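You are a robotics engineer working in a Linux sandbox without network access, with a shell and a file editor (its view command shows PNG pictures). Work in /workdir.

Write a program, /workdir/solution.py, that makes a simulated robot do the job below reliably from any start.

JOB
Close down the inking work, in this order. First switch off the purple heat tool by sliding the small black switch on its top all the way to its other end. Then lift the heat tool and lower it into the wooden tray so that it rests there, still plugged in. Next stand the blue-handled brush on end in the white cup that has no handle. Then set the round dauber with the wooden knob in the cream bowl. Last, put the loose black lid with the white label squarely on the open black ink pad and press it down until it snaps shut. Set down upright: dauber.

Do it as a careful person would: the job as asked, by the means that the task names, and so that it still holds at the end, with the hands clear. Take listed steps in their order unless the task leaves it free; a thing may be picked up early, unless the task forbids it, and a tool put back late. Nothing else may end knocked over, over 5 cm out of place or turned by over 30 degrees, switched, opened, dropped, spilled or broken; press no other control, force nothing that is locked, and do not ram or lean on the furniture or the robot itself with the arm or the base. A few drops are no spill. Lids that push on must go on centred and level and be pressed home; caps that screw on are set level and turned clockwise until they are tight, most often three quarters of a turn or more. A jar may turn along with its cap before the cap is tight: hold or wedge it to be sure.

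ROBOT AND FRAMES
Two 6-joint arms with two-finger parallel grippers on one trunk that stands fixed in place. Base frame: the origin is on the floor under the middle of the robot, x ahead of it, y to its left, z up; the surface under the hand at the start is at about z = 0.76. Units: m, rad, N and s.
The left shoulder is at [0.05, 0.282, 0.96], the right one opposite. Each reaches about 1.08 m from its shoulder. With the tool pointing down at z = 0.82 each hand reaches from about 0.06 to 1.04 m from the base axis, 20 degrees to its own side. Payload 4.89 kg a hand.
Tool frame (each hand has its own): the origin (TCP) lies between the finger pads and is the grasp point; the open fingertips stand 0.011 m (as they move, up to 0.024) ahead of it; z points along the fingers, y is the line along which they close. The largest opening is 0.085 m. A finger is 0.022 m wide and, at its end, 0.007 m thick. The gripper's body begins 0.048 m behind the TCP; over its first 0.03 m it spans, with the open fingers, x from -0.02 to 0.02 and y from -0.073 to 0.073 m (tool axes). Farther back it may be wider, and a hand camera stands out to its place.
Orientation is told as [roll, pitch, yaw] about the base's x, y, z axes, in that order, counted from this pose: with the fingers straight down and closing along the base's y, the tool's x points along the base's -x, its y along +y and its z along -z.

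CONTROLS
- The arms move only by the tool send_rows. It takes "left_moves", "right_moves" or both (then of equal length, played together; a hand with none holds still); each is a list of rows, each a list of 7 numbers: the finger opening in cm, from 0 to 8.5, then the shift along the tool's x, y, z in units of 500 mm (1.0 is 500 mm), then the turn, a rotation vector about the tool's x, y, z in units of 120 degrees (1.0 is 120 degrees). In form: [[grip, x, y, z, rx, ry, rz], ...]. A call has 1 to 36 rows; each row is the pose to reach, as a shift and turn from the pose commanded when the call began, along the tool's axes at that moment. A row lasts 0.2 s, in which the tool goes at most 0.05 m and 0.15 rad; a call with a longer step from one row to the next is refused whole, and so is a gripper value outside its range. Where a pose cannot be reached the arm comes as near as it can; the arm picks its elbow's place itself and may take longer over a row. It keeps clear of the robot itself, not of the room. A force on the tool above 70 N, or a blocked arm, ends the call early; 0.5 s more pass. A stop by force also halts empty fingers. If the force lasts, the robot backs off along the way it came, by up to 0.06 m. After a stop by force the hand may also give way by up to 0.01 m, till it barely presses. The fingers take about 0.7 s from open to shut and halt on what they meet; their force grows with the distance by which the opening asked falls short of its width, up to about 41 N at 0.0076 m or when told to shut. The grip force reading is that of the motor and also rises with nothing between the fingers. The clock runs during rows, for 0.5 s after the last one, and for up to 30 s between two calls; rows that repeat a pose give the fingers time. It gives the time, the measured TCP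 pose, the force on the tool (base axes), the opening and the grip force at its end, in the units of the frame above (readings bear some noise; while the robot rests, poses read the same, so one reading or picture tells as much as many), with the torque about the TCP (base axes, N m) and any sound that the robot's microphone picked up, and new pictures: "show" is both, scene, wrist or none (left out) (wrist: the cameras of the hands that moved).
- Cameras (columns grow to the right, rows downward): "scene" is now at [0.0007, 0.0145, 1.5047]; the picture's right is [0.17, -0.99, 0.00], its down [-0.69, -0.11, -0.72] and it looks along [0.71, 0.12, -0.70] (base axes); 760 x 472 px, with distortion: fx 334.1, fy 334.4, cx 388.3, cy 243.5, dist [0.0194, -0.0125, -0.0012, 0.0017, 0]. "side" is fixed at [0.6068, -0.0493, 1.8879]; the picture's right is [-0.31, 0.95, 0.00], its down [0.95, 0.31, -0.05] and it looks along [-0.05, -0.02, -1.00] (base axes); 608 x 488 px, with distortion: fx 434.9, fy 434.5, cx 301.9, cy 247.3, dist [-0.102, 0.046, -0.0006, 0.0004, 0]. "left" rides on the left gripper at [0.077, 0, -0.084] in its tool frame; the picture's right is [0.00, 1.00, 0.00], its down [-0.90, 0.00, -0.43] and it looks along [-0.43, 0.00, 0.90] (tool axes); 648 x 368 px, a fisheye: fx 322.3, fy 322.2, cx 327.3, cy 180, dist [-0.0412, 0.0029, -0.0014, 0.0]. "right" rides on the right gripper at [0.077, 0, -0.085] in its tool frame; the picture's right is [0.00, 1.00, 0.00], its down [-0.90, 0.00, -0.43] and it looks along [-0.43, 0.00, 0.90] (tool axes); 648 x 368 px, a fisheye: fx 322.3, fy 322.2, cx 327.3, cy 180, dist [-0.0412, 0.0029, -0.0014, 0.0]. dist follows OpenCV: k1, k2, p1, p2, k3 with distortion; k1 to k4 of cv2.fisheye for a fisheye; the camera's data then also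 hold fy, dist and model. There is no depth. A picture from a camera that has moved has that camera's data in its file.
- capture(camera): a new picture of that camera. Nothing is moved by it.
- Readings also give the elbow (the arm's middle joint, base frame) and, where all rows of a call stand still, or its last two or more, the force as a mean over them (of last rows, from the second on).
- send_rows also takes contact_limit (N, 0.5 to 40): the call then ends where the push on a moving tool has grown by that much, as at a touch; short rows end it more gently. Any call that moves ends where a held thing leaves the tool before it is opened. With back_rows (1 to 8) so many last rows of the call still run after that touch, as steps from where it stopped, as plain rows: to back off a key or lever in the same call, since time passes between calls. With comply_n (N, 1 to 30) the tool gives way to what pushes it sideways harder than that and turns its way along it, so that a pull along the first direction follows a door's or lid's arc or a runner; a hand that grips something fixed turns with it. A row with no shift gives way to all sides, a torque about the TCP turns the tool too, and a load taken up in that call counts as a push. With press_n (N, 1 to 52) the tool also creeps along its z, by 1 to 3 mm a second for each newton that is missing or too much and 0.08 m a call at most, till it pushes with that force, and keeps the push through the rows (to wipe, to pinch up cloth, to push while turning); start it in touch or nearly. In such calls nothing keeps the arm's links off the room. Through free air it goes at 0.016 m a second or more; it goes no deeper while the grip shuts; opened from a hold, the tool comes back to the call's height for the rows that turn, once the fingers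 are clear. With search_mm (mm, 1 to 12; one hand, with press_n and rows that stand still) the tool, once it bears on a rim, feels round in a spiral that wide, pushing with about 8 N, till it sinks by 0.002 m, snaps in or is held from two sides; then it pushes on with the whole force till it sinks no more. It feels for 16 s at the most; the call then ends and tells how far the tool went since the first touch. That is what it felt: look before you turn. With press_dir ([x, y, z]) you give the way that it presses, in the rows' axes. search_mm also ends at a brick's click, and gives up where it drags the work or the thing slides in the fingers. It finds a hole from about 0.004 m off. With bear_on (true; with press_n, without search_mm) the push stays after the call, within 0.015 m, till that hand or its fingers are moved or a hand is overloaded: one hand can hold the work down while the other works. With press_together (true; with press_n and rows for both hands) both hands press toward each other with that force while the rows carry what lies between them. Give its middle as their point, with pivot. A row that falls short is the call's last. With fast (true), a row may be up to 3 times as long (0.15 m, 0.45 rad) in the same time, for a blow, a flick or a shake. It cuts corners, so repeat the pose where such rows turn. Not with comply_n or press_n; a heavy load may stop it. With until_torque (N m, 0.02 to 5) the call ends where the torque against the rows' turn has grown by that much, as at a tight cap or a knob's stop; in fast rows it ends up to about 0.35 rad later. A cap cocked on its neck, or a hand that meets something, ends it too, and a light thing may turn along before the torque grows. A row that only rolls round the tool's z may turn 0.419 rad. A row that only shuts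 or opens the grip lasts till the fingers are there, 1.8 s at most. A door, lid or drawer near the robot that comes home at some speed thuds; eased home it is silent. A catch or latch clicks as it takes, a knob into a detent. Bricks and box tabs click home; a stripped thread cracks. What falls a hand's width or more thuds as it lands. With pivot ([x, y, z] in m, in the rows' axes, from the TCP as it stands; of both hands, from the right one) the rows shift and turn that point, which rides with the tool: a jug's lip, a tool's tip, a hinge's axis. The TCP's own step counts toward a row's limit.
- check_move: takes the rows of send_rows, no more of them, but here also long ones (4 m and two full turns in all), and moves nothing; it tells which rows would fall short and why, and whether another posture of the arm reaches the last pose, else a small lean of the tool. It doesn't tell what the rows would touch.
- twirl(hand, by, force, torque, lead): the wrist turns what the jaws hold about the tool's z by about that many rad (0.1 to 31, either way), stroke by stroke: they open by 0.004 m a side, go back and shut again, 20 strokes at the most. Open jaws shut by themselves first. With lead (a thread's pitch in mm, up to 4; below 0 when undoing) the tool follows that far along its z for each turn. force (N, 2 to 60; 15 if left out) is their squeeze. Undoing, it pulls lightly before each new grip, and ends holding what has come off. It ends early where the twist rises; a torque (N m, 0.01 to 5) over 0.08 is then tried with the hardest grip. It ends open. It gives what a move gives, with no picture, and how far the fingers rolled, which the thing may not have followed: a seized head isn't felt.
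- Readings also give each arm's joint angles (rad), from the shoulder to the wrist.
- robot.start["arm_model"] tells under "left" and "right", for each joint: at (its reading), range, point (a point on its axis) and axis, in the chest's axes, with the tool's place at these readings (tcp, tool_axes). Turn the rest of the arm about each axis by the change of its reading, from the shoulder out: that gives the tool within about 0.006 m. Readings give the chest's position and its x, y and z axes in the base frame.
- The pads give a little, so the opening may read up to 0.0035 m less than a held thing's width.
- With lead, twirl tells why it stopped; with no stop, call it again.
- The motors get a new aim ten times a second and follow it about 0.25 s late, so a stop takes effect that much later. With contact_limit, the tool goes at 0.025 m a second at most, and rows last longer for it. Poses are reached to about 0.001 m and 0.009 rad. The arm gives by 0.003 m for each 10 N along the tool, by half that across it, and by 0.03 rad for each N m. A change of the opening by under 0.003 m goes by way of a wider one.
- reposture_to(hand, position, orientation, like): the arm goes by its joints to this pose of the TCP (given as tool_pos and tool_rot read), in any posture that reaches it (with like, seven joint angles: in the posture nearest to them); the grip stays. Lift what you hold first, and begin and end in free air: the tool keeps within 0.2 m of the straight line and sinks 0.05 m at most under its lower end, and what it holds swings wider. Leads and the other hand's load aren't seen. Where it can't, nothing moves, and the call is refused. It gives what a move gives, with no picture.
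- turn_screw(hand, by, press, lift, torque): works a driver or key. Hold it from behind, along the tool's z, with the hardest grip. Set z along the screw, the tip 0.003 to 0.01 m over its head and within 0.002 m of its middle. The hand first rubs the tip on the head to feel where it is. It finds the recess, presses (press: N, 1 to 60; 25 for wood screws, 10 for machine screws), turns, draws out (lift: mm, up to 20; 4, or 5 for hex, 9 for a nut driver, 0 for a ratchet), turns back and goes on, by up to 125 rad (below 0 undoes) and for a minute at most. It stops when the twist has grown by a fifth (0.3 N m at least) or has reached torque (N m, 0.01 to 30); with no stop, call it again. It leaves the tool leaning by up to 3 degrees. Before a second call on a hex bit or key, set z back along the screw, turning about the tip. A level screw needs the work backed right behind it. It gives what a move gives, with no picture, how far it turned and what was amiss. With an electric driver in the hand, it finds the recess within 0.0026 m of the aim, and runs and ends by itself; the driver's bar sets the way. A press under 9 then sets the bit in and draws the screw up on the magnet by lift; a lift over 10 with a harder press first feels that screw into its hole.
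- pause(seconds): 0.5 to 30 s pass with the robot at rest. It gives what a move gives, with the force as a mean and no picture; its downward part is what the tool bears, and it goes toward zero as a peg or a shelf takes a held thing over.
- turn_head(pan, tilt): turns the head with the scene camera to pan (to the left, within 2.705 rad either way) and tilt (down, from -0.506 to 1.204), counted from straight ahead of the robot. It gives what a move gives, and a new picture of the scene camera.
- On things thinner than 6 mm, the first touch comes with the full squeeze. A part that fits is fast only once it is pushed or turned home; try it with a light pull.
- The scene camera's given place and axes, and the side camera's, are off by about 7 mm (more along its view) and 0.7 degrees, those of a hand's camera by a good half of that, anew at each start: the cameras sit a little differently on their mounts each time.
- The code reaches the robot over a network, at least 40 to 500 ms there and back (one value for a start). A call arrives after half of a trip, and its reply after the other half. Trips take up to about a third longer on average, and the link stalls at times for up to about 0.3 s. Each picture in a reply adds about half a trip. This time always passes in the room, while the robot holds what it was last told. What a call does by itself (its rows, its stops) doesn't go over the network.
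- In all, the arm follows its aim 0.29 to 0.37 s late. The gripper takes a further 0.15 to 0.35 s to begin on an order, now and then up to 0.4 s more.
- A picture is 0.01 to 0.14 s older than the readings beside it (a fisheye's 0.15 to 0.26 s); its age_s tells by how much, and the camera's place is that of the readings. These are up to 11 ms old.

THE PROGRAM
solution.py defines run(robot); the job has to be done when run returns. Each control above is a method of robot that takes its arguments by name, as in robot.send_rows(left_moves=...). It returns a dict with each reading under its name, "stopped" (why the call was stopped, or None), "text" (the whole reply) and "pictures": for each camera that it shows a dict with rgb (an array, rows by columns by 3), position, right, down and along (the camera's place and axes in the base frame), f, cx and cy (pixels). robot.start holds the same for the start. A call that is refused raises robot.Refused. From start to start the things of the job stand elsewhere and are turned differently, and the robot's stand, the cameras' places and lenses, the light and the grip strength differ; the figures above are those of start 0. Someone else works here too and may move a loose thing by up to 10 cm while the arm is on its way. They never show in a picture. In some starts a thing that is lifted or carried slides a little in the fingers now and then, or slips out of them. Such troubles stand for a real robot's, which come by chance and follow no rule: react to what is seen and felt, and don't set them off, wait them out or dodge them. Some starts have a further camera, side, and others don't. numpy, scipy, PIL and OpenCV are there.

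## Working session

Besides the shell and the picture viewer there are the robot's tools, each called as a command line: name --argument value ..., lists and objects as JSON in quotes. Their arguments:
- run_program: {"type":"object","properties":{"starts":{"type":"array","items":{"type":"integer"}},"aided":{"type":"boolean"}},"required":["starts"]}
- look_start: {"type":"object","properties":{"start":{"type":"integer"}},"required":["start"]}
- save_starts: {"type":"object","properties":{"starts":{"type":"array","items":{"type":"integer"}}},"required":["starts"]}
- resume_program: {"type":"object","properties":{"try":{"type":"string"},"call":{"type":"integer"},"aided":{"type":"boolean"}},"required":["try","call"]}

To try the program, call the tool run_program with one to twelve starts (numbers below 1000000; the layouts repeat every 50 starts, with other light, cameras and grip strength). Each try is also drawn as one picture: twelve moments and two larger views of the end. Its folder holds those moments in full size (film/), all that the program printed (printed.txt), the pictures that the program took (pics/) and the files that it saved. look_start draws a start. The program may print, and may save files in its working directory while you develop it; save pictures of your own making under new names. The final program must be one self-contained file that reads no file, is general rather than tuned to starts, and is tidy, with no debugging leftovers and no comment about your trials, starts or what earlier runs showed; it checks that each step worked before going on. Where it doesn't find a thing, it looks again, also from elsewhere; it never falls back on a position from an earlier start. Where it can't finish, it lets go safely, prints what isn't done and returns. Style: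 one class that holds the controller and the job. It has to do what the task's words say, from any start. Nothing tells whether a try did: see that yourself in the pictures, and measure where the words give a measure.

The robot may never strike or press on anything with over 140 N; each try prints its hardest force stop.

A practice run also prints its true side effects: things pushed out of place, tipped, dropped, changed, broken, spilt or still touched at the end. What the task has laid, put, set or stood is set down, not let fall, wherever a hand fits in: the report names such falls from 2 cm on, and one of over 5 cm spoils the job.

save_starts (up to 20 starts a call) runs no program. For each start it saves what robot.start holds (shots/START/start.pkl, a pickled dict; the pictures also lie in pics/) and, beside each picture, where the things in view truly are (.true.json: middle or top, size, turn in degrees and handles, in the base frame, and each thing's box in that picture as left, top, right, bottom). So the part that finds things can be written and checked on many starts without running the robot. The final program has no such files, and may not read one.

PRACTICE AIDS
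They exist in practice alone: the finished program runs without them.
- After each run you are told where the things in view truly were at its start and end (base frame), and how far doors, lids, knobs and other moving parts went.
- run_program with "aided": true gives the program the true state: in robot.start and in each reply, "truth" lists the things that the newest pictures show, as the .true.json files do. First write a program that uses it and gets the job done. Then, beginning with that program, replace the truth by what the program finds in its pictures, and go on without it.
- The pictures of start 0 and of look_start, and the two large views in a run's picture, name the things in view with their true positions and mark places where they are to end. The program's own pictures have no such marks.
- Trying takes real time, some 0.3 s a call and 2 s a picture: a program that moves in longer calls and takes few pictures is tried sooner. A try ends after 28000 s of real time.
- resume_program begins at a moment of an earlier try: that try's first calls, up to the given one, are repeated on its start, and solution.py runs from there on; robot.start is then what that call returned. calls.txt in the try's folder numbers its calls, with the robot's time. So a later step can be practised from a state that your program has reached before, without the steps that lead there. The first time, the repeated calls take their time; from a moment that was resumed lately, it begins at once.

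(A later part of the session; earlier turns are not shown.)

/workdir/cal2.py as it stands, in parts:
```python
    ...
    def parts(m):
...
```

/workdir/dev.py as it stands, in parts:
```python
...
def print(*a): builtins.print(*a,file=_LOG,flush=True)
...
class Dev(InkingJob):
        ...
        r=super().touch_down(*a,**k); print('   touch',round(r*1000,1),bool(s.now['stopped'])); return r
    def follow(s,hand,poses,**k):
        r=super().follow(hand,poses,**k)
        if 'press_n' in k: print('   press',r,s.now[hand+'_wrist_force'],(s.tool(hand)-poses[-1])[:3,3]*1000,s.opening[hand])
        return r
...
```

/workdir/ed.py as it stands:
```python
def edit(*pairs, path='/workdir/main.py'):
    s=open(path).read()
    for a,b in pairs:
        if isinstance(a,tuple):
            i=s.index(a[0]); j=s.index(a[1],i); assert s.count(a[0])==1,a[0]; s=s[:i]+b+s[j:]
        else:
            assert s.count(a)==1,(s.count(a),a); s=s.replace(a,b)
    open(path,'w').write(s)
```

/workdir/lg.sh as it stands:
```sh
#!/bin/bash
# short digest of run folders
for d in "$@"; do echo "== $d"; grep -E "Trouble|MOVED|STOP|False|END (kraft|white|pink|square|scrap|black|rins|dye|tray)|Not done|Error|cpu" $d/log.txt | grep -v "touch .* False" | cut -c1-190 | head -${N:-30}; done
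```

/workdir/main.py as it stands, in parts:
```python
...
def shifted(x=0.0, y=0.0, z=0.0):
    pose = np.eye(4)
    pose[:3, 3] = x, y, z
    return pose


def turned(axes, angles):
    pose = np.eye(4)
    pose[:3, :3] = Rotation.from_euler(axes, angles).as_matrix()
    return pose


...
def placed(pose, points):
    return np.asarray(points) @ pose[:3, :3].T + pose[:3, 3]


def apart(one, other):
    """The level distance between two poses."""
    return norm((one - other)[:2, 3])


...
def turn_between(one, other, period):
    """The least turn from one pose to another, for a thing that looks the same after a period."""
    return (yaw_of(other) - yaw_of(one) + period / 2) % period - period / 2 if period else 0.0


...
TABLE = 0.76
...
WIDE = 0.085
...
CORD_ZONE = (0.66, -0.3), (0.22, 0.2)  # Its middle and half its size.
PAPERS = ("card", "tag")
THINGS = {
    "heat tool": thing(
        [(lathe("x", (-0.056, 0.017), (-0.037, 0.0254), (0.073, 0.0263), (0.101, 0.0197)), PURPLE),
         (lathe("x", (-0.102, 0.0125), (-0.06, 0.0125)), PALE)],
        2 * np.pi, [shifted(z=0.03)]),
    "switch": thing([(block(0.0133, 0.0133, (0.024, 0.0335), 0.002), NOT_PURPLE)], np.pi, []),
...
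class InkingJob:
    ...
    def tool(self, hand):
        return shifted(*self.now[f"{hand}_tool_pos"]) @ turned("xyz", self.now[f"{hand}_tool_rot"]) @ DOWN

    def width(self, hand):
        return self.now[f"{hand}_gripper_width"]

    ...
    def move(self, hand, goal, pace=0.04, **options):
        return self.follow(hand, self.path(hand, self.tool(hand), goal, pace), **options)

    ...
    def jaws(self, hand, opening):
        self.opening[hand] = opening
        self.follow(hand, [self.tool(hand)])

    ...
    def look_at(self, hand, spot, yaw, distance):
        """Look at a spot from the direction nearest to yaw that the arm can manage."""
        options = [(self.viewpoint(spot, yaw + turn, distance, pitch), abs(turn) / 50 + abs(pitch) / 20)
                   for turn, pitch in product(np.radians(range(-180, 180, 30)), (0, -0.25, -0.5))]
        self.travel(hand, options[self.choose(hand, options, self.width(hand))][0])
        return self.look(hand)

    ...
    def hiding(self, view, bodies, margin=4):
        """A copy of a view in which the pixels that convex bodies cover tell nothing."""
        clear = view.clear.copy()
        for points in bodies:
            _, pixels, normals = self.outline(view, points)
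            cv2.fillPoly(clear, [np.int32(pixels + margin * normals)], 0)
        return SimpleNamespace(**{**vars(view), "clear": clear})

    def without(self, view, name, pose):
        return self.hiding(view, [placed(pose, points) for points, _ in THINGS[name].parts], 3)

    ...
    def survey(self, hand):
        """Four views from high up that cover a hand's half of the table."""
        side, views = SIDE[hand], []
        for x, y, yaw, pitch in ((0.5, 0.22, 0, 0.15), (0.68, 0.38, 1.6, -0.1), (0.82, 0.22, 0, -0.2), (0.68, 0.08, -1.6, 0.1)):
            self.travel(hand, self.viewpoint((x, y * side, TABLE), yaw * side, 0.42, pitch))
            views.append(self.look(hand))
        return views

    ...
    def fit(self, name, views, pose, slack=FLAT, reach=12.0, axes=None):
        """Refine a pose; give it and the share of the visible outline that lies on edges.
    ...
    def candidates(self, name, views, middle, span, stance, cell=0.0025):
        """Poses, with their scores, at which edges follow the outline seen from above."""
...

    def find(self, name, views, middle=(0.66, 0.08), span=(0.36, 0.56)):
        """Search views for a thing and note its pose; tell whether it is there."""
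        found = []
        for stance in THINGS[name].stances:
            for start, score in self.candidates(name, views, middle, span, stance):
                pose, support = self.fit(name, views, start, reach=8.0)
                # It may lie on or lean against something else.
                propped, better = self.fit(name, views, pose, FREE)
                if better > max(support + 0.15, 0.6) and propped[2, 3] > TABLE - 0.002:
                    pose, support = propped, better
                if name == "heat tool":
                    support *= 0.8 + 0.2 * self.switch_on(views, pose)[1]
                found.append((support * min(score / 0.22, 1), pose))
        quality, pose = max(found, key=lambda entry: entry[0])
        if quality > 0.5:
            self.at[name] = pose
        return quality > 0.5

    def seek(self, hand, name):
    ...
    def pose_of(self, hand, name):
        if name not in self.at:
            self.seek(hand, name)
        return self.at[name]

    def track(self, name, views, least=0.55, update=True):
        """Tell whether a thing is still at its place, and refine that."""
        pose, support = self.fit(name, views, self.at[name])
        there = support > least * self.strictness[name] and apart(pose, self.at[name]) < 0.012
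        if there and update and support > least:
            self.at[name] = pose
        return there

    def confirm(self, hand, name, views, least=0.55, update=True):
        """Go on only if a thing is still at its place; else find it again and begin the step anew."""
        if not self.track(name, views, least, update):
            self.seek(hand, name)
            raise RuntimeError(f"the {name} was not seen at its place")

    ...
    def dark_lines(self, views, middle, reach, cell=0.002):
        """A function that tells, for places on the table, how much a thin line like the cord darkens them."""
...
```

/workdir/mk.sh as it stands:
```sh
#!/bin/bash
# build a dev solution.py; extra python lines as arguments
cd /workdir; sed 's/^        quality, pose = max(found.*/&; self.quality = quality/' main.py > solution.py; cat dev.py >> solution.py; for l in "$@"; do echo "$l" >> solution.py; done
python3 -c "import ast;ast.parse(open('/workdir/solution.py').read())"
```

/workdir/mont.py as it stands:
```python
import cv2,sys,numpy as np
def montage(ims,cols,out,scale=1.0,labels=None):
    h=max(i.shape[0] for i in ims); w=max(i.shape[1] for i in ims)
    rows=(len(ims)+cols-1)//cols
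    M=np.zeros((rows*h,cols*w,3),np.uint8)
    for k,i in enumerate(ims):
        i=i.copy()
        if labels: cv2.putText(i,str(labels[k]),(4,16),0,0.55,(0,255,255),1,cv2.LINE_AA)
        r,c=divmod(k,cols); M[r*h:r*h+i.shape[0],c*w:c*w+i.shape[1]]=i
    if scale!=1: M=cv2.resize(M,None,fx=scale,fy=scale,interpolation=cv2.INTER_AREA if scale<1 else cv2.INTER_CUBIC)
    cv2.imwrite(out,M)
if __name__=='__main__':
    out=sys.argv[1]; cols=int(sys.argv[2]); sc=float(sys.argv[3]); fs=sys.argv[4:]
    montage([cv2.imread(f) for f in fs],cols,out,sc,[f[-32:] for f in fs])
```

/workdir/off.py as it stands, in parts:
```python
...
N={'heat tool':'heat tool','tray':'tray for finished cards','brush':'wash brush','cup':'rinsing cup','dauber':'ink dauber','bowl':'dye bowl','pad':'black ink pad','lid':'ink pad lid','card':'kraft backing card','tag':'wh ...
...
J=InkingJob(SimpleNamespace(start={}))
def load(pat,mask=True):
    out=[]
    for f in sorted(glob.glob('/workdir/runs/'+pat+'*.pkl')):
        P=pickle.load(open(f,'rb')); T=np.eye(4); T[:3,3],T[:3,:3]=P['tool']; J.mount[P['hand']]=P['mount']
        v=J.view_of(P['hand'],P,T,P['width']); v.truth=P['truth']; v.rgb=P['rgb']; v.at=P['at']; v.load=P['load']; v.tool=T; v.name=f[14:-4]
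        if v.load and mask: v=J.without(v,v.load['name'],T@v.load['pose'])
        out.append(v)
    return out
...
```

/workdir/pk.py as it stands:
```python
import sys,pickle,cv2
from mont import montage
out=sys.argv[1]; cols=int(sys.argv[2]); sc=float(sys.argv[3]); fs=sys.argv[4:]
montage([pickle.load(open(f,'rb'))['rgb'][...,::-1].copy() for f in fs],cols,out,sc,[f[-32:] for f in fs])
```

run_program --starts '[7,16,17,19,21,22,23,24,26,27]' --aided true

```text
start 7: the program ran to its end; ended at 397 s after 211 calls; force stops 0; side effects: none; picture: runs/018_start7/film.png
truly, at the start (base frame, m): heat tool switch middle [0.919, -0.316, 0.82], slid to 0.012 (shut 0.0, open 0.012); heat tool middle [0.919, -0.317, 0.788], turned 88.0 degrees; tray for finished cards middle [0.553, -0.181, 0.772], turned -138.0 degrees; wash brush middle [0.487, 0.093, 0.765], turned 86.0 degrees; rinsing cup middle [0.648, -0.011, 0.8], turned 4.0 degrees; ink dauber middle [0.86, 0.191, 0.814], turned -90.0 degrees; dye bowl middle [0.487, 0.337, 0.782], turned 88.0 degrees; black ink pad middle [0.86, 0.191, 0.771], turned -74.0 degrees; square acrylic block middle [0.752, 0.178, 0.77], turned -77.0 degrees; long lettering stamp middle [0.752, 0.178, 0.764], turned 103.0 degrees; pink ledger card middle [0.816, 0.383, 0.763], turned -82.0 degrees; white tag middle [0.74, -0.26, 0.76], turned -96.0 degrees; heat tool cord middle [0.702, -0.366, 0.766]; scrap paper sheet middle [0.856, 0.422, 0.763]
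truly, at the end (base frame, m): heat tool switch middle [0.553, -0.18, 0.829], slid to 0.0 (shut 0.0, open 0.012); heat tool middle [0.562, -0.171, 0.797], turned -138.0 degrees; tray for finished cards middle [0.553, -0.181, 0.772], turned -138.0 degrees; wash brush middle [0.632, -0.036, 0.849], turned -118.0 degrees; rinsing cup middle [0.648, -0.011, 0.8], turned 4.0 degrees; ink dauber middle [0.485, 0.338, 0.802], turned -90.0 degrees; dye bowl middle [0.487, 0.337, 0.782], turned 88.0 degrees; black ink pad middle [0.861, 0.191, 0.771], turned -74.0 degrees; heat tool cord middle [0.587, -0.507, 0.752]
truly, parts that move: heat tool switch slides from 0 (shut) to 12 (open) mm: 12 at the start, -0 to 12 on the way, 0 at the end

start 16: the program ran to its end; ended at 406 s after 214 calls; force stops 0; side effects: none; picture: runs/018_start16/film.png
truly, at the start (base frame, m): heat tool switch middle [0.804, -0.308, 0.82], slid to 0.012 (shut 0.0, open 0.012); heat tool middle [0.804, -0.309, 0.788], turned 87.0 degrees; tray for finished cards middle [0.475, -0.196, 0.772], turned -9.0 degrees; wash brush middle [0.435, 0.045, 0.765], turned -81.0 degrees; rinsing cup middle [0.529, 0.079, 0.8], turned -104.0 degrees; ink dauber middle [0.76, 0.191, 0.814], turned -90.0 degrees; dye bowl middle [0.488, 0.417, 0.782], turned -178.0 degrees; black ink pad middle [0.76, 0.191, 0.771], turned -74.0 degrees; square acrylic block middle [0.652, 0.178, 0.77], turned -77.0 degrees; heat tool cord middle [0.59, -0.359, 0.765]; long lettering stamp middle [0.652, 0.178, 0.764], turned 103.0 degrees; white tag middle [0.64, -0.26, 0.76], turned -96.0 degrees; kraft backing card middle [0.635, -0.4, 0.76], turned -86.0 degrees; heat tool plug middle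 [0.795, -0.473, 0.835], turned 180.0 degrees; ink pad lid middle [0.67, -0.04, 0.766], turned -90.0 degrees; pink ledger card middle [0.716, 0.383, 0.763], turned -82.0 degrees
truly, at the end (base frame, m): heat tool switch middle [0.469, -0.193, 0.826], slid to 0.0 (shut 0.0, open 0.012); heat tool middle [0.483, -0.195, 0.794], turned 171.0 degrees; tray for finished cards middle [0.475, -0.196, 0.772], turned -9.0 degrees; wash brush middle [0.555, 0.092, 0.848], turned 32.0 degrees; rinsing cup middle [0.529, 0.079, 0.8], turned -104.0 degrees; ink dauber middle [0.488, 0.418, 0.802], turned -90.0 degrees; dye bowl middle [0.488, 0.417, 0.782], turned -178.0 degrees; black ink pad middle [0.76, 0.191, 0.771], turned -73.0 degrees; heat tool cord middle [0.445, -0.47, 0.738]; kraft backing card middle [0.635, -0.4, 0.76], turned -86.0 degrees
truly, parts that move: heat tool switch slides from 0 (shut) to 12 (open) mm: 12 at the start, -0 to 12 on the way, 0 at the end

start 17: the program ran to its end; ended at 461 s after 207 calls; force stops 0; side effects: none; picture: runs/018_start17/film.png
truly, at the start (base frame, m): heat tool switch middle [0.881, -0.292, 0.82], slid to 0.012 (shut 0.0, open 0.012); heat tool middle [0.881, -0.293, 0.788], turned 129.0 degrees; tray for finished cards middle [0.579, -0.125, 0.772], turned -96.0 degrees; wash brush middle [0.482, 0.247, 0.765], turned 95.0 degrees; rinsing cup middle [0.618, 0.089, 0.8], turned -171.0 degrees; ink dauber middle [0.86, 0.191, 0.814], turned -90.0 degrees; dye bowl middle [0.662, 0.373, 0.782], turned 7.0 degrees; black ink pad middle [0.86, 0.191, 0.771], turned -74.0 degrees; white tag middle [0.74, -0.26, 0.76], turned -96.0 degrees; heat tool cord middle [0.629, -0.383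, 0.765]; kraft backing card middle [0.735, -0.4, 0.76], turned -86.0 degrees; square acrylic block middle [0.752, 0.178, 0.77], turned -77.0 degrees; ink pad lid middle [0.77, -0.04, 0.766], turned -90.0 degrees; long lettering stamp middle [0.752, 0.178, 0.764], turned 103.0 degrees; heat tool plug middle [0.895, -0.473, 0.835], turned 180.0 degrees; pink ledger card middle [0.816, 0.383, 0.763], turned -82.0 degrees
truly, at the end (base frame, m): heat tool switch middle [0.579, -0.127, 0.827], slid to 0.0 (shut 0.0, open 0.012); heat tool middle [0.58, -0.114, 0.795], turned -96.0 degrees; tray for finished cards middle [0.579, -0.124, 0.772], turned -96.0 degrees; wash brush middle [0.646, 0.096, 0.848], turned 14.0 degrees; rinsing cup middle [0.618, 0.089, 0.8], turned -171.0 degrees; ink dauber middle [0.663, 0.374, 0.802], turned -100.0 degrees; dye bowl middle [0.662, 0.373, 0.782], turned 7.0 degrees; black ink pad middle [0.861, 0.191, 0.771], turned -73.0 degrees; heat tool cord middle [0.587, -0.48, 0.758]
truly, parts that move: heat tool switch slides from 0 (shut) to 12 (open) mm: 12 at the start, -0 to 12 on the way, 0 at the end

start 19: the program ran to its end; ended at 512 s after 280 calls; force stops 0; side effects: none; picture: runs/018_start19/film.png
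truly, at the start (base frame, m): heat tool switch middle [0.764, -0.273, 0.82], slid to 0.012 (shut 0.0, open 0.012); heat tool middle [0.763, -0.272, 0.788], turned -72.0 degrees; tray for finished cards middle [0.529, -0.14, 0.772], turned 1.0 degrees; wash brush middle [0.402, 0.083, 0.765], turned -99.0 degrees; rinsing cup middle [0.582, 0.319, 0.8], turned -17.0 degrees; ink dauber middle [0.809, 0.241, 0.814], turned -90.0 degrees; dye bowl middle [0.599, 0.45, 0.782], turned -163.0 degrees; black ink pad middle [0.809, 0.241, 0.771], turned -74.0 degrees; square acrylic block middle [0.702, 0.229, 0.77], turned -77.0 degrees; long lettering stamp middle [0.702, 0.229, 0.764], turned 103.0 degrees; pink ledger card middle [0.765, 0.433, 0.763], turned -82.0 degrees; scrap paper sheet middle [0.805, 0.472, 0.763]; small monogram stamp middle [0.878, 0.201, 0.764], turned -106.0 degrees; ink pad lid middle [0.72, 0.01, 0.766], turned -90.0 degrees; white tag middle [0.69, -0.21, 0.76], turned -96.0 degrees; grey pear stamp middle [0.89, 0.155, 0.765], turned -90.0 degrees
truly, at the end (base frame, m): heat tool switch middle [0.527, -0.133, 0.828], slid to 0.0 (shut 0.0, open 0.012); heat tool middle [0.54, -0.138, 0.796], turned -178.0 degrees; tray for finished cards middle [0.529, -0.14, 0.772], turned 1.0 degrees; wash brush middle [0.607, 0.303, 0.85], turned -32.0 degrees; rinsing cup middle [0.582, 0.319, 0.8], turned -17.0 degrees; ink dauber middle [0.599, 0.449, 0.802], turned -88.0 degrees; dye bowl middle [0.599, 0.45, 0.782], turned -163.0 degrees; black ink pad middle [0.809, 0.241, 0.771], turned -74.0 degrees; heat tool cord middle [0.483, -0.329, 0.768]
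truly, parts that move: heat tool switch slides from 0 (shut) to 12 (open) mm: 12 at the start, -0 to 12 on the way, 0 at the end

start 21: the program ran to its end; ended at 413 s after 210 calls; force stops 0; side effects: none; picture: runs/018_start21/film.png
truly, at the start (base frame, m): heat tool switch middle [0.784, -0.362, 0.82], slid to 0.012 (shut 0.0, open 0.012); heat tool middle [0.784, -0.361, 0.788], turned -79.0 degrees; tray for finished cards middle [0.459, -0.195, 0.772], turned -99.0 degrees; wash brush middle [0.47, 0.123, 0.765], turned -82.0 degrees; rinsing cup middle [0.567, 0.147, 0.8], turned -91.0 degrees; ink dauber middle [0.81, 0.141, 0.814], turned -90.0 degrees; dye bowl middle [0.452, 0.34, 0.782], turned 146.0 degrees; black ink pad middle [0.81, 0.141, 0.771], turned -74.0 degrees; square acrylic block middle [0.702, 0.128, 0.77], turned -77.0 degrees; long lettering stamp middle [0.702, 0.128, 0.764], turned 103.0 degrees; ink pad lid middle [0.72, -0.09, 0.766], turned -90.0 degrees; pink ledger card middle [0.766, 0.333, 0.763], turned -82.0 degrees; white tag middle [0.69, -0.31, 0.76], turned -96.0 degrees
truly, at the end (base frame, m): heat tool switch middle [0.455, -0.197, 0.828], slid to 0.0 (shut 0.0, open 0.012); heat tool middle [0.461, -0.185, 0.796], turned -99.0 degrees; tray for finished cards middle [0.459, -0.195, 0.772], turned -99.0 degrees; wash brush middle [0.595, 0.139, 0.848], turned -17.0 degrees; rinsing cup middle [0.567, 0.147, 0.8], turned -91.0 degrees; ink dauber middle [0.453, 0.34, 0.802], turned -91.0 degrees; dye bowl middle [0.452, 0.34, 0.782], turned 146.0 degrees; black ink pad middle [0.81, 0.139, 0.771], turned -73.0 degrees; heat tool cord middle [0.494, -0.518, 0.76]
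truly, parts that move: heat tool switch slides from 0 (shut) to 12 (open) mm: 12 at the start, -0 to 12 on the way, 0 at the end

start 22: the program ran to its end; ended at 392 s after 213 calls; force stops 0; side effects: none; picture: runs/018_start22/film.png
truly, at the start (base frame, m): heat tool switch middle [0.825, -0.285, 0.82], slid to 0.012 (shut 0.0, open 0.012); heat tool middle [0.826, -0.284, 0.788], turned -116.0 degrees; tray for finished cards middle [0.468, -0.189, 0.772], turned 166.0 degrees; wash brush middle [0.517, 0.318, 0.765], turned 14.0 degrees; rinsing cup middle [0.582, 0.197, 0.8], turned -168.0 degrees; ink dauber middle [0.81, 0.191, 0.814], turned -90.0 degrees; dye bowl middle [0.553, 0.435, 0.782], turned 34.0 degrees; black ink pad middle [0.81, 0.191, 0.771], turned -74.0 degrees; square acrylic block middle [0.702, 0.178, 0.77], turned -77.0 degrees; long lettering stamp middle [0.702, 0.178, 0.764], turned 103.0 degrees; white tag middle [0.69, -0.26, 0.76], turned -96.0 degrees
truly, at the end (base frame, m): heat tool switch middle [0.469, -0.184, 0.829], slid to 0.0 (shut 0.0, open 0.012); heat tool middle [0.481, -0.192, 0.797], turned 167.0 degrees; tray for finished cards middle [0.469, -0.189, 0.772], turned 166.0 degrees; wash brush middle [0.606, 0.191, 0.838], turned -14.0 degrees; rinsing cup middle [0.582, 0.197, 0.8], turned -168.0 degrees; ink dauber middle [0.552, 0.435, 0.802], turned -90.0 degrees; dye bowl middle [0.553, 0.435, 0.782], turned 34.0 degrees; black ink pad middle [0.81, 0.191, 0.771], turned -74.0 degrees; heat tool cord middle [0.474, -0.427, 0.759]
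truly, parts that move: heat tool switch slides from 0 (shut) to 12 (open) mm: 12 at the start, -0 to 12 on the way, 0 at the end

start 23: the program ran to its end; ended at 440 s after 241 calls; force stops 0; side effects: none; picture: runs/018_start23/film.png
truly, at the start (base frame, m): heat tool switch middle [0.777, -0.289, 0.82], slid to 0.012 (shut 0.0, open 0.012); heat tool middle [0.777, -0.288, 0.788], turned -125.0 degrees; tray for finished cards middle [0.44, -0.108, 0.772], turned -82.0 degrees; wash brush middle [0.39, 0.271, 0.765], turned 130.0 degrees; rinsing cup middle [0.423, 0.129, 0.8], turned 81.0 degrees; ink dauber middle [0.76, 0.241, 0.814], turned -90.0 degrees; dye bowl middle [0.49, 0.418, 0.782], turned -4.0 degrees; black ink pad middle [0.76, 0.241, 0.771], turned -74.0 degrees; square acrylic block middle [0.652, 0.228, 0.77], turned -77.0 degrees; long lettering stamp middle [0.652, 0.228, 0.764], turned 103.0 degrees; white tag middle [0.64, -0.21, 0.76], turned -96.0 degrees; pink ledger card middle [0.716, 0.433, 0.763], turned -82.0 degrees; small monogram stamp middle [0.828, 0.201, 0.764], turned -106.0 degrees; ink pad lid middle [0.67, 0.01, 0.766], turned -90.0 degrees; kraft backing card middle [0.635, -0.35, 0.76], turned -86.0 degrees; heat tool cord middle [0.54, -0.407, 0.765]
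truly, at the end (base frame, m): heat tool switch middle [0.436, -0.111, 0.828], slid to 0.0 (shut 0.0, open 0.012); heat tool middle [0.437, -0.098, 0.796], turned -81.0 degrees; tray for finished cards middle [0.44, -0.107, 0.772], turned -82.0 degrees; wash brush middle [0.445, 0.121, 0.838], turned 162.0 degrees; rinsing cup middle [0.423, 0.129, 0.8], turned 81.0 degrees; ink dauber middle [0.489, 0.419, 0.802], turned -90.0 degrees; dye bowl middle [0.49, 0.418, 0.782], turned -4.0 degrees; black ink pad middle [0.759, 0.24, 0.771], turned -73.0 degrees; heat tool cord middle [0.474, -0.389, 0.765]; kraft backing card middle [0.635, -0.35, 0.76], turned -86.0 degrees
truly, parts that move: heat tool switch slides from 0 (shut) to 12 (open) mm: 12 at the start, -0 to 12 on the way, 0 at the end

start 24: the program ran to its end; ended at 417 s after 211 calls; force stops 0; side effects: none; picture: runs/018_start24/film.png
truly, at the start (base frame, m): heat tool switch middle [0.749, -0.273, 0.82], slid to 0.012 (shut 0.0, open 0.012); heat tool middle [0.748, -0.272, 0.788], turned -77.0 degrees; tray for finished cards middle [0.477, -0.178, 0.772], turned -19.0 degrees; wash brush middle [0.413, 0.257, 0.765], turned -116.0 degrees; rinsing cup middle [0.35, 0.014, 0.8], turned -82.0 degrees; ink dauber middle [0.76, 0.191, 0.814], turned -90.0 degrees; dye bowl middle [0.406, 0.435, 0.782], turned 112.0 degrees; black ink pad middle [0.76, 0.191, 0.771], turned -74.0 degrees; white tag middle [0.64, -0.26, 0.76], turned -96.0 degrees; kraft backing card middle [0.635, -0.4, 0.76], turned -86.0 degrees; square acrylic block middle [0.652, 0.178, 0.77], turned -77.0 degrees; heat tool cord middle [0.567, -0.447, 0.765]; ink pad lid middle [0.67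, -0.04, 0.766], turned -90.0 degrees; long lettering stamp middle [0.652, 0.178, 0.764], turned 103.0 degrees; pink ledger card middle [0.716, 0.383, 0.763], turned -82.0 degrees; heat tool plug middle [0.795, -0.473, 0.835], turned 180.0 degrees
truly, at the end (base frame, m): heat tool switch middle [0.48, -0.178, 0.828], slid to 0.0 (shut 0.0, open 0.012); heat tool middle [0.468, -0.173, 0.796], turned -19.0 degrees; tray for finished cards middle [0.476, -0.178, 0.772], turned -19.0 degrees; wash brush middle [0.368, -0.003, 0.839], turned -45.0 degrees; rinsing cup middle [0.35, 0.014, 0.8], turned -82.0 degrees; ink dauber middle [0.406, 0.435, 0.802], turned -90.0 degrees; dye bowl middle [0.406, 0.435, 0.782], turned 112.0 degrees; black ink pad middle [0.758, 0.192, 0.771], turned -74.0 degrees; heat tool cord middle [0.529, -0.417, 0.765]; kraft backing card middle [0.635, -0.4, 0.76], turned -86.0 degrees
truly, parts that move: heat tool switch slides from 0 (shut) to 12 (open) mm: 12 at the start, -0 to 12 on the way, 0 at the end

start 26: the program ran to its end; ended at 460 s after 232 calls; force stops 0; side effects: none; picture: runs/018_start26/film.png
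truly, at the start (base frame, m): heat tool switch middle [0.843, -0.318, 0.82], slid to 0.012 (shut 0.0, open 0.012); heat tool middle [0.844, -0.317, 0.788], turned -163.0 degrees; tray for finished cards middle [0.624, -0.109, 0.772], turned 79.0 degrees; wash brush middle [0.454, 0.017, 0.765], turned -103.0 degrees; rinsing cup middle [0.623, 0.09, 0.8], turned -25.0 degrees; ink dauber middle [0.86, 0.191, 0.814], turned -90.0 degrees; dye bowl middle [0.545, 0.42, 0.782], turned -66.0 degrees; black ink pad middle [0.86, 0.191, 0.771], turned -74.0 degrees; square acrylic block middle [0.752, 0.178, 0.77], turned -77.0 degrees; long lettering stamp middle [0.752, 0.178, 0.764], turned 103.0 degrees; pink ledger card middle [0.816, 0.383, 0.763], turned -82.0 degrees; heat tool cord middle [0.607, -0.441, 0.765]; white tag middle [0.74, -0.26, 0.76], turned -96.0 degrees; kraft backing card middle [0.735, -0.4, 0.76], turned -86.0 degrees; scrap paper sheet middle [0.856, 0.422, 0.763]
truly, at the end (base frame, m): heat tool switch middle [0.623, -0.111, 0.828], slid to 0.0 (shut 0.0, open 0.012); heat tool middle [0.625, -0.099, 0.796], turned -100.0 degrees; tray for finished cards middle [0.624, -0.108, 0.772], turned 79.0 degrees; wash brush middle [0.663, 0.098, 0.845], turned 15.0 degrees; rinsing cup middle [0.623, 0.09, 0.8], turned -25.0 degrees; ink dauber middle [0.545, 0.419, 0.802], turned -93.0 degrees; dye bowl middle [0.545, 0.42, 0.782], turned -66.0 degrees; black ink pad middle [0.86, 0.192, 0.771], turned -74.0 degrees; heat tool cord middle [0.595, -0.417, 0.765]
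truly, parts that move: heat tool switch slides from 0 (shut) to 12 (open) mm: 12 at the start, -0 to 12 on the way, 0 at the end

start 27: the program ran to its end; ended at 1442 s after 676 calls; force stops 0; side effects: none; picture: runs/018_start27/film.png
truly, at the start (base frame, m): heat tool switch middle [0.834, -0.356, 0.82], slid to 0.012 (shut 0.0, open 0.012); heat tool middle [0.835, -0.357, 0.788], turned 167.0 degrees; tray for finished cards middle [0.58, -0.219, 0.773], turned -172.0 degrees; wash brush middle [0.525, 0.046, 0.765], turned 92.0 degrees; rinsing cup middle [0.645, 0.066, 0.8], turned -7.0 degrees; ink dauber middle [0.81, 0.191, 0.814], turned -90.0 degrees; dye bowl middle [0.465, 0.312, 0.782], turned 34.0 degrees; black ink pad middle [0.81, 0.191, 0.771], turned -74.0 degrees; square acrylic block middle [0.702, 0.178, 0.77], turned -77.0 degrees; long lettering stamp middle [0.702, 0.178, 0.764], turned 103.0 degrees; heat tool cord middle [0.564, -0.429, 0.765]; ink pad lid middle [0.72, -0.04, 0.766], turned -90.0 degrees; white tag middle [0.69, -0.26, 0.76], turned -96.0 degrees; kraft backing card middle [0.685, -0.4, 0.76], turned -86.0 degrees; pink ledger card middle [0.766, 0.383, 0.763], turned -82.0 degrees
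truly, at the end (base frame, m): heat tool switch middle [0.578, -0.219, 0.828], slid to 0.0 (shut 0.0, open 0.012); heat tool middle [0.591, -0.217, 0.796], turned -171.0 degrees; tray for finished cards middle [0.58, -0.219, 0.773], turned -172.0 degrees; wash brush middle [0.643, 0.09, 0.838], turned 91.0 degrees; rinsing cup middle [0.645, 0.066, 0.8], turned -7.0 degrees; ink dauber middle [0.465, 0.312, 0.802], turned -90.0 degrees; dye bowl middle [0.465, 0.312, 0.782], turned 34.0 degrees; black ink pad middle [0.81, 0.19, 0.771], turned -74.0 degrees; heat tool cord middle [0.492, -0.442, 0.76]
truly, parts that move: heat tool switch slides from 0 (shut) to 12 (open) mm: 12 at the start, -0 to 12 on the way, 0 at the end
```

```bash
cd /workdir && N=14 ./lg.sh runs/018_start* | cut -c1-150; grep -c snap runs/018_*/log.txt | tr '\n' ' '; grep -h "END ink pad lid" runs/018_*/log.txt | cut -c17-70 | tr '\n' ';'
```

```text
== runs/018_start16
   press False [-0.8, -0.5, 15.1] [ 0.3  0.  -1.4] 0
cpu 56 t 406.2 pics 52
== runs/018_start17
   press False [-3.3, 1.0, 18.4] [ 0.6  0.1 -1.4] 0
cpu 54 t 460.8 pics 52
== runs/018_start19
   STOP stopped in row 8 (right hand): the held thing left the tool; the commanded pose is now the measured one
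Trouble: the heat tool slipped out of the fingers.
   27 c99 lift_tool-survey track heat tool False 0.12 err [ -0.1 -25.5   0. ] 67.3 tilt 0
Trouble: the heat tool was not seen at its place.
Trouble: the brush slipped out of the fingers.
   45 c164 stand_brush-approach track brush False 0.13 err [ -6.2 -21.9   0. ] 107.6 tilt 9
Trouble: the brush was not seen at its place.
   press False [-3.5, -0.1, 17.7] [ 0.4  0.3 -4.9] 0
cpu 66 t 512.0 pics 73
== runs/018_start21
   press False [-0.7, 2.3, 15.5] [ 0.6 -0.5 -1.7] 0
cpu 55 t 413.2 pics 52
== runs/018_start22
   press False [-1.9, 1.2, 18.6] [ 1.1  0.  -1.7] 0
cpu 55 t 392.2 pics 52
== runs/018_start23
   22 c80 pick-descend track heat tool False 0.38 err [-0.1 -0.4  0. ] -0.3 tilt 0
Trouble: the heat tool was not seen at its place.
   press False [-1.1, 0.4, 16.1] [ 0.9 -0.2 -1.4] 0
cpu 60 t 439.9 pics 61
== runs/018_start24
   press False [-2.6, 2.4, 15.7] [ 0.4  0.  -1.7] 0
cpu 56 t 416.5 pics 52
== runs/018_start26
   STOP stopped in row 5 (left hand): the held thing left the tool; the commanded pose is now the measured one
Trouble: the brush slipped out of the fingers.
   STOP stopped in row 8 (left hand): the held thing left the tool; the commanded pose is now the measured one
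Trouble: the dauber slipped out of the fingers.
   37 c148 set_dauber-approach track dauber False 0.15 err [-83.7  60.1   0. ] 0.0 tilt 0
Trouble: the dauber was not seen at its place.
   press False [-3.7, 1.0, 17.7] [ 0.5  0.2 -1.5] 0
cpu 59 t 459.5 pics 58
== runs/018_start27
   press False [-3.9, 0.9, 17.8] [ 0.6  0.1 -1.5] 0
   51 c206 are_papers_home-survey find tag False 0.42 
Trouble: it is out of the right hand's reach.
   60 c233 are_papers_home-survey find tag False 0.43 
   65 c248 slide_papers_back-look_at track tag False 0.52 err [328.2 213.4   0. ] 13.7 tilt 0
   68 c257 seek-look_at find tag False 0.48 
Trouble: the tag was not seen at its place.
   76 c281 are_papers_home-survey find tag False 0.43 
   80 c293 seek-survey find tag False 0.47 
Trouble: it is out of the right hand's reach.
   89 c322 are_papers_home-survey find tag False 0.42 
   94 c337 slide_papers_back-look_at track tag False 0.48 err [328.3 213.3   0. ] 14.2 tilt 0
   97 c346 seek-look_at find tag False 0.49 
Trouble: the tag was not seen at its place.
== runs/018_start7
   press False [-1.3, 0.6, 18.3] [ 0.4 -0.3 -1.3] 0
cpu 55 t 396.8 pics 52
runs/018_start16/log.txt:1 runs/018_start17/log.txt:1 runs/018_start19/log.txt:1 runs/018_start21/log.txt:1 runs/018_start22/log.txt:1 runs/018_start23/log.txt:1 runs/018_start24/log.txt:1 runs/018_start26/log.txt:1 runs/018_start27/log.txt:1 runs/018_start7/log.txt:1 moved 248 turned 16 [0.76, 0.191, 0.777] 0 ;moved 249 turned 16 [0.861, 0.191, 0.777] 0 ;moved 248 turned 14 [0.809, 0.241, 0.777] 0 ;moved 246 turned 17 [0.81, 0.139, 0.777] 0 ;moved 248 turned 15 [0.81, 0.191, 0.777] 0 ;moved 247 turned 16 [0.759, 0.24, 0.777] 0 ;moved 248 turned 15 [0.758, 0.192, 0.777] 0 ;moved 249 turned 17 [0.86, 0.192, 0.777] 0 ;moved 247 turned 16 [0.81, 0.19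, 0.777] 0 ;moved 249 turned 17 [0.861, 0.191, 0.777] 0 ;
```

```bash
cd /workdir && grep -n "tag" runs/018_start27/log.txt | head -8 | cut -c1-130; awk '/STEP set_dauber/,/RESULT set_dauber/' runs/018_start26/log.txt | cut -c1-130;  python3 pk.py v/a.png 3 0.7 runs/018_start27/{19,48,49,50,51,65}_*.pkl
```

```text
25:   20 c74 lift_tool-survey find tag True 0.65 err [-0.2 -0.1  0. ] -0.2 tilt 0
77:   51 c206 are_papers_home-survey find tag False 0.42 
78:   55 c218 seek-survey find tag True 0.69 err [124.6 469.5   4.8] 19.1 tilt 0
79:   56 c221 slide_papers_back-look_at track tag True 0.4 err [124.  463.7   4.8] 15.4 tilt 0
82:   60 c233 are_papers_home-survey find tag False 0.43 
83:   64 c245 seek-survey find tag True 0.51 err [321.6 224.1   0. ] 19.4 tilt 0
84:   65 c248 slide_papers_back-look_at track tag False 0.52 err [328.2 213.4   0. ] 13.7 tilt 0
85:   68 c257 seek-look_at find tag False 0.48 
STEP set_dauber call 129 t 277.2
   34 c132 set_dauber-approach track dauber True 0.78 err [-0.5 -0.8  0. ] 0.0 tilt 0
   35 c135 pick-descend track dauber True 0.83 err [-1.  -0.1  0. ] 0.0 tilt 0
   36 c138 pick-descend track dauber True 0.72 err [-1.9 -0.1  0. ] 0.0 tilt 0
   STOP stopped in row 8 (left hand): the held thing left the tool; the commanded pose is now the measured one
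Trouble: the dauber slipped out of the fingers.
   37 c148 set_dauber-approach track dauber False 0.15 err [-83.7  60.1   0. ] 0.0 tilt 0
   40 c157 seek-look_at find dauber True 0.94 err [-0.4  0.1  0. ] 0.0 tilt 0
Trouble: the dauber was not seen at its place.
   41 c160 set_dauber-approach track dauber True 0.8 err [0.  0.2 0. ] 0.0 tilt 0
   42 c163 pick-descend track dauber True 0.79 err [-0.7  0.4  0. ] 0.0 tilt 0
   43 c166 pick-descend track dauber True 0.6 err [-0.4  0.7  0. ] 0.0 tilt 0
   44 c172 set_dauber-bring load dauber  err [-0.4 -0.1 -0.8] 0.0 tilt 1 w 33.6
   44 c172 set_dauber-bring track bowl True 0.79 err [-0.4  0.1 -0.5] 0.0 tilt 0
   45 c176 set_dauber-set_down load dauber  err [-0.1  0.2 -0.5] 0.0 tilt 1 w 33.6
   45 c176 set_dauber-set_down track bowl True 0.69 err [-0.4  0.4 -0.5] 0.0 tilt 0
   touch -0.4 True
   46 c183 is_in_bowl-look_at track bowl True 0.77 err [ 0.1  0.3 -0.5] 0.0 tilt 0
   46 c183 is_in_bowl-look_at best dauber 0.81 err [0.9 0.2 0. ] 0.0 tilt 0
RESULT set_dauber True
```

View /workdir/v/a.png

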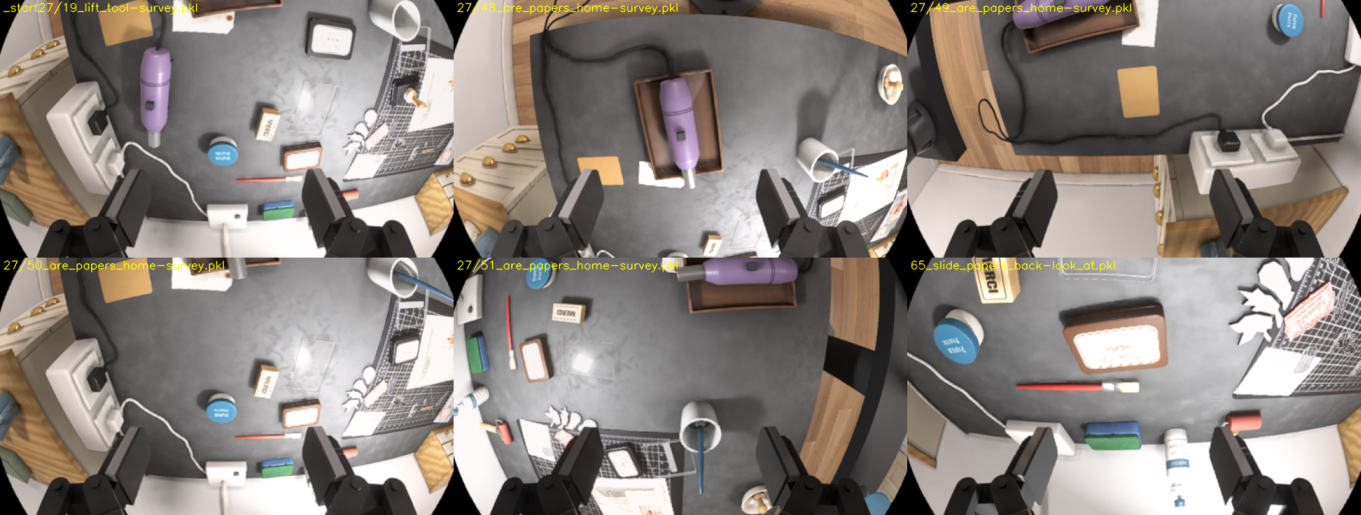

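```bash
cd /workdir && python3 - <<'E'
from ed import edit
edit(
('CORD_ZONE = (0.66, -0.3), (0.22, 0.2)  # Its middle and half its size.', 'CORD_ZONE = (0.64, -0.34), (0.2, 0.18)  # Its middle and half its size.'),
('''        for paper in PAPERS:
            if paper not in self.homes and self.find(paper, views, *CORD_ZONE):
                self.homes[paper] = self.at[paper]
''', '''        for paper in PAPERS:
            if paper not in self.homes and self.find(paper, self.bare(views), *CORD_ZONE):
                self.homes[paper] = self.at[paper]
'''),
('''    def stray_papers(self):
        return [name for name, home in self.homes.items()
                if not (name in self.at and apart(self.at[name], home) < 0.04
                        and abs(turn_between(self.at[name], home, np.pi)) < np.radians(25))]
''', '''    def bare(self, views):
        """Views in which what may lie on the papers, or pass for them, is masked."""
        for name in self.at.keys() & {"heat tool", "tray", "lid"}:
            views = [self.without(view, name, self.at[name]) for view in views]
        return views

    def stray_papers(self):
        return [name for name, home in self.homes.items()
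                if apart(self.at[name], home) > 0.04 or abs(turn_between(self.at[name], home, np.pi)) > np.radians(25)]
'''),
('''            view = self.look_at(hand, self.pose_of(hand, name)[:3, 3], 0, 0.24)
            self.confirm(hand, name, [view], 0.4)
''', '''            views = self.bare([self.look_at(hand, self.at[name][:3, 3], 0, 0.24)])
            if not self.track(name, views):
                raise RuntimeError(f"the {name} was not seen at its place")
'''),
("self.dark_lines([view], start[:2, 3], 0.25)", "self.dark_lines(views, start[:2, 3], 0.25)"),
('''        views = self.survey("right")
        for name in self.homes:
            if not self.find(name, views, *CORD_ZONE):
                del self.at[name]
        return not self.stray_papers()
''', '''        views = self.bare(self.survey("right"))
        for name, home in self.homes.items():
            self.at[name] = home
            if not (self.track(name, views, 0.5) or self.find(name, views, *CORD_ZONE)):
                closer = self.bare([self.look_at("right", home[:3, 3], yaw, 0.3) for yaw in (-1.3, 0, 1.3)])
                if not (self.track(name, closer, 0.4) or self.find(name, closer, *CORD_ZONE)):
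                    raise RuntimeError(f"the {name} is not to be seen")
        return not self.stray_papers()
'''),
)
E
cat > tpap.py <<'E'
from off import *
for d in sorted(glob.glob('runs/01[78]_*')):
    d=d[5:]; out=[]
    for pat in ('lift_tool-survey','are_papers_home-survey'):
        vs=load(d+'/*'+pat)[:4]; J.at=dict(vs[-1].at); vs2=J.bare(vs)
        for name in PAPERS:
            t=vs[-1].truth[N[name]]; J.at[name]=shifted(*t['centre'])@turned('z',np.radians(t['yaw']))
            s=J.fit(name,vs2,J.at[name])[1]; ok=J.find(name,vs2,*CORD_ZONE); e=norm(J.at[name][:2,3]-t['centre'][:2])
            # best rival when the paper itself is masked
            vs3=[J.hiding(v,[placed(shifted(*t['centre'])@turned('z',np.radians(t['yaw'])),THINGS[name].parts[0][0])],8) for v in vs2]
            r=max(J.fit(name,vs3,st,reach=8.0)[1]*min(sc/0.22,1) for st,sc in J.candidates(name,vs3,*CORD_ZONE,shifted()))
            out.append(f"{name} {s:.2f} {int(ok)} {e*1000:.0f} r{r:.2f}")
    print(d,' | '.join(out),flush=True)
E
timeout 550 python3 tpap.py
```

```text
017_start11 card 0.93 1 1 r0.67 | tag 0.86 1 0 r0.43 | card 0.98 1 2 r0.64 | tag 0.87 1 1 r0.40
017_start28 card 0.98 1 3 r0.57 | tag 0.90 1 2 r0.27 | card 0.98 1 2 r0.59 | tag 0.91 1 2 r0.29
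017_start56 card 1.00 1 2 r0.59 | tag 0.90 1 1 r0.43 | card 0.99 1 3 r0.59 | tag 0.78 1 2 r0.31
017_start60 card 0.99 1 1 r0.64 | tag 0.92 1 1 r0.45 | card 0.99 1 1 r0.61 | tag 0.91 1 1 r0.37
017_start61 card 0.99 1 1 r0.55 | tag 0.93 1 2 r0.41 | card 1.00 1 2 r0.54 | tag 0.92 1 2 r0.52
017_start78 card 0.97 1 2 r0.47 | tag 0.91 1 1 r0.21 | card 0.97 1 2 r0.49 | tag 0.92 1 1 r0.24
018_start16 card 0.95 1 1 r0.60 | tag 0.82 1 0 r0.45 | card 0.95 1 1 r0.59 | tag 0.89 1 1 r0.47
018_start17 card 1.00 1 1 r0.32 | tag 0.94 1 2 r0.26 | card 1.00 1 1 r0.26 | tag 0.95 1 2 r0.29
018_start19 card 0.98 1 2 r0.66 | tag 0.91 1 0 r0.47 | card 0.99 1 2 r0.65 | tag 0.92 1 0 r0.47
018_start21 card 1.00 1 1 r0.60 | tag 0.93 1 2 r0.32 | card 1.00 1 1 r0.60 | tag 0.92 1 2 r0.18
018_start22 card 0.96 1 1 r0.34 | tag 0.91 1 2 r0.35 | card 0.99 1 1 r0.34 | tag 0.92 1 2 r0.41
018_start23 card 1.00 1 2 r0.58 | tag 0.85 1 1 r0.50 | card 1.00 1 1 r0.53 | tag 0.88 1 1 r0.50
018_start24 card 0.88 1 1 r0.62 | tag 0.91 1 1 r0.43 | card 0.91 1 1 r0.60 | tag 0.86 1 1 r0.46
018_start26 card 0.93 1 2 r0.42 | tag 0.94 1 1 r0.33 | card 0.96 1 2 r0.39 | tag 0.96 1 1 r0.38
018_start27 card 1.00 1 2 r0.66 | tag 0.90 1 0 r0.36 | card 0.91 1 1 r0.56 | tag 0.91 1 0 r0.38
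018_start7 card 0.96 1 3 r0.46 | tag 0.87 1 1 r0.27 | card 0.96 1 3 r0.45 | tag 0.91 1 1 r0.32
```

```bash
cd /workdir && python3 - <<'E'
from ed import edit
edit(
('    def find(self, name, views, middle=(0.66, 0.08), span=(0.36, 0.56)):', '    def find(self, name, views, middle=(0.66, 0.08), span=(0.36, 0.56)):'),
('''        if quality > 0.5:
            self.at[name] = pose
        return quality > 0.5
''', '''        there = quality > (0.72 if name in PAPERS else 0.5)
        if there:
            self.at[name] = pose
        return there
'''),
)
edit(("    def follow(s,hand,poses,**k):\n","""    dropped=()
    def follow(s,hand,poses,**k):
        D=globals().get('DROP',{})
        if s.load and s.load.name in D and s.load.name not in s.dropped and not k and apart(poses[0],poses[-1])>0.06 and (s.load.name!='brush' or apart(poses[-1],s.at['cup'])<0.2):
            rng=np.random.default_rng(int(np.abs(s.robot.start['right_tool_pos']).sum()*1e4)+len(s.load.name)+globals().get('SEED',0))
            s.dropped+=(s.load.name,); lo,hi,tilt=D[s.load.name]; fr=rng.uniform(lo,hi); n=max(int(len(poses)*fr),1)
            super().follow(hand,poses[:n])
            if tilt: s.move(hand,s.tool(hand)@shifted(z=0.02)@turned('y',tilt*rng.choice([-1,1]))@shifted(z=-0.02))
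            print('   DROP',s.load.name,round(fr,2),s.tool(hand)[:3,3]*1000)
            L=s.load; s.load=None; s.jaws(hand,min(s.width(hand)+0.02,WIDE)); s.at[L.name]=shifted(*s.tool(hand)[:2,3],TABLE)@THINGS[L.name].stances[0]; s.jaws(hand,0)
            raise RuntimeError('injected drop')
"""),("        if 'press_n' in k: print","        if 'press_n' in k and hand=='right': print"),path='dev.py')
E
sed -i 's/Trouble|MOVED/Trouble|DROP|MOVED/' lg.sh
./mk.sh "SKIP=('switch_off','stow_tool','stand_brush','slide_papers_back')" "DROP={'dauber':(0.2,1.05,0.7),'lid':(0.3,1.1,0)}"
```

```text
(no output)
```

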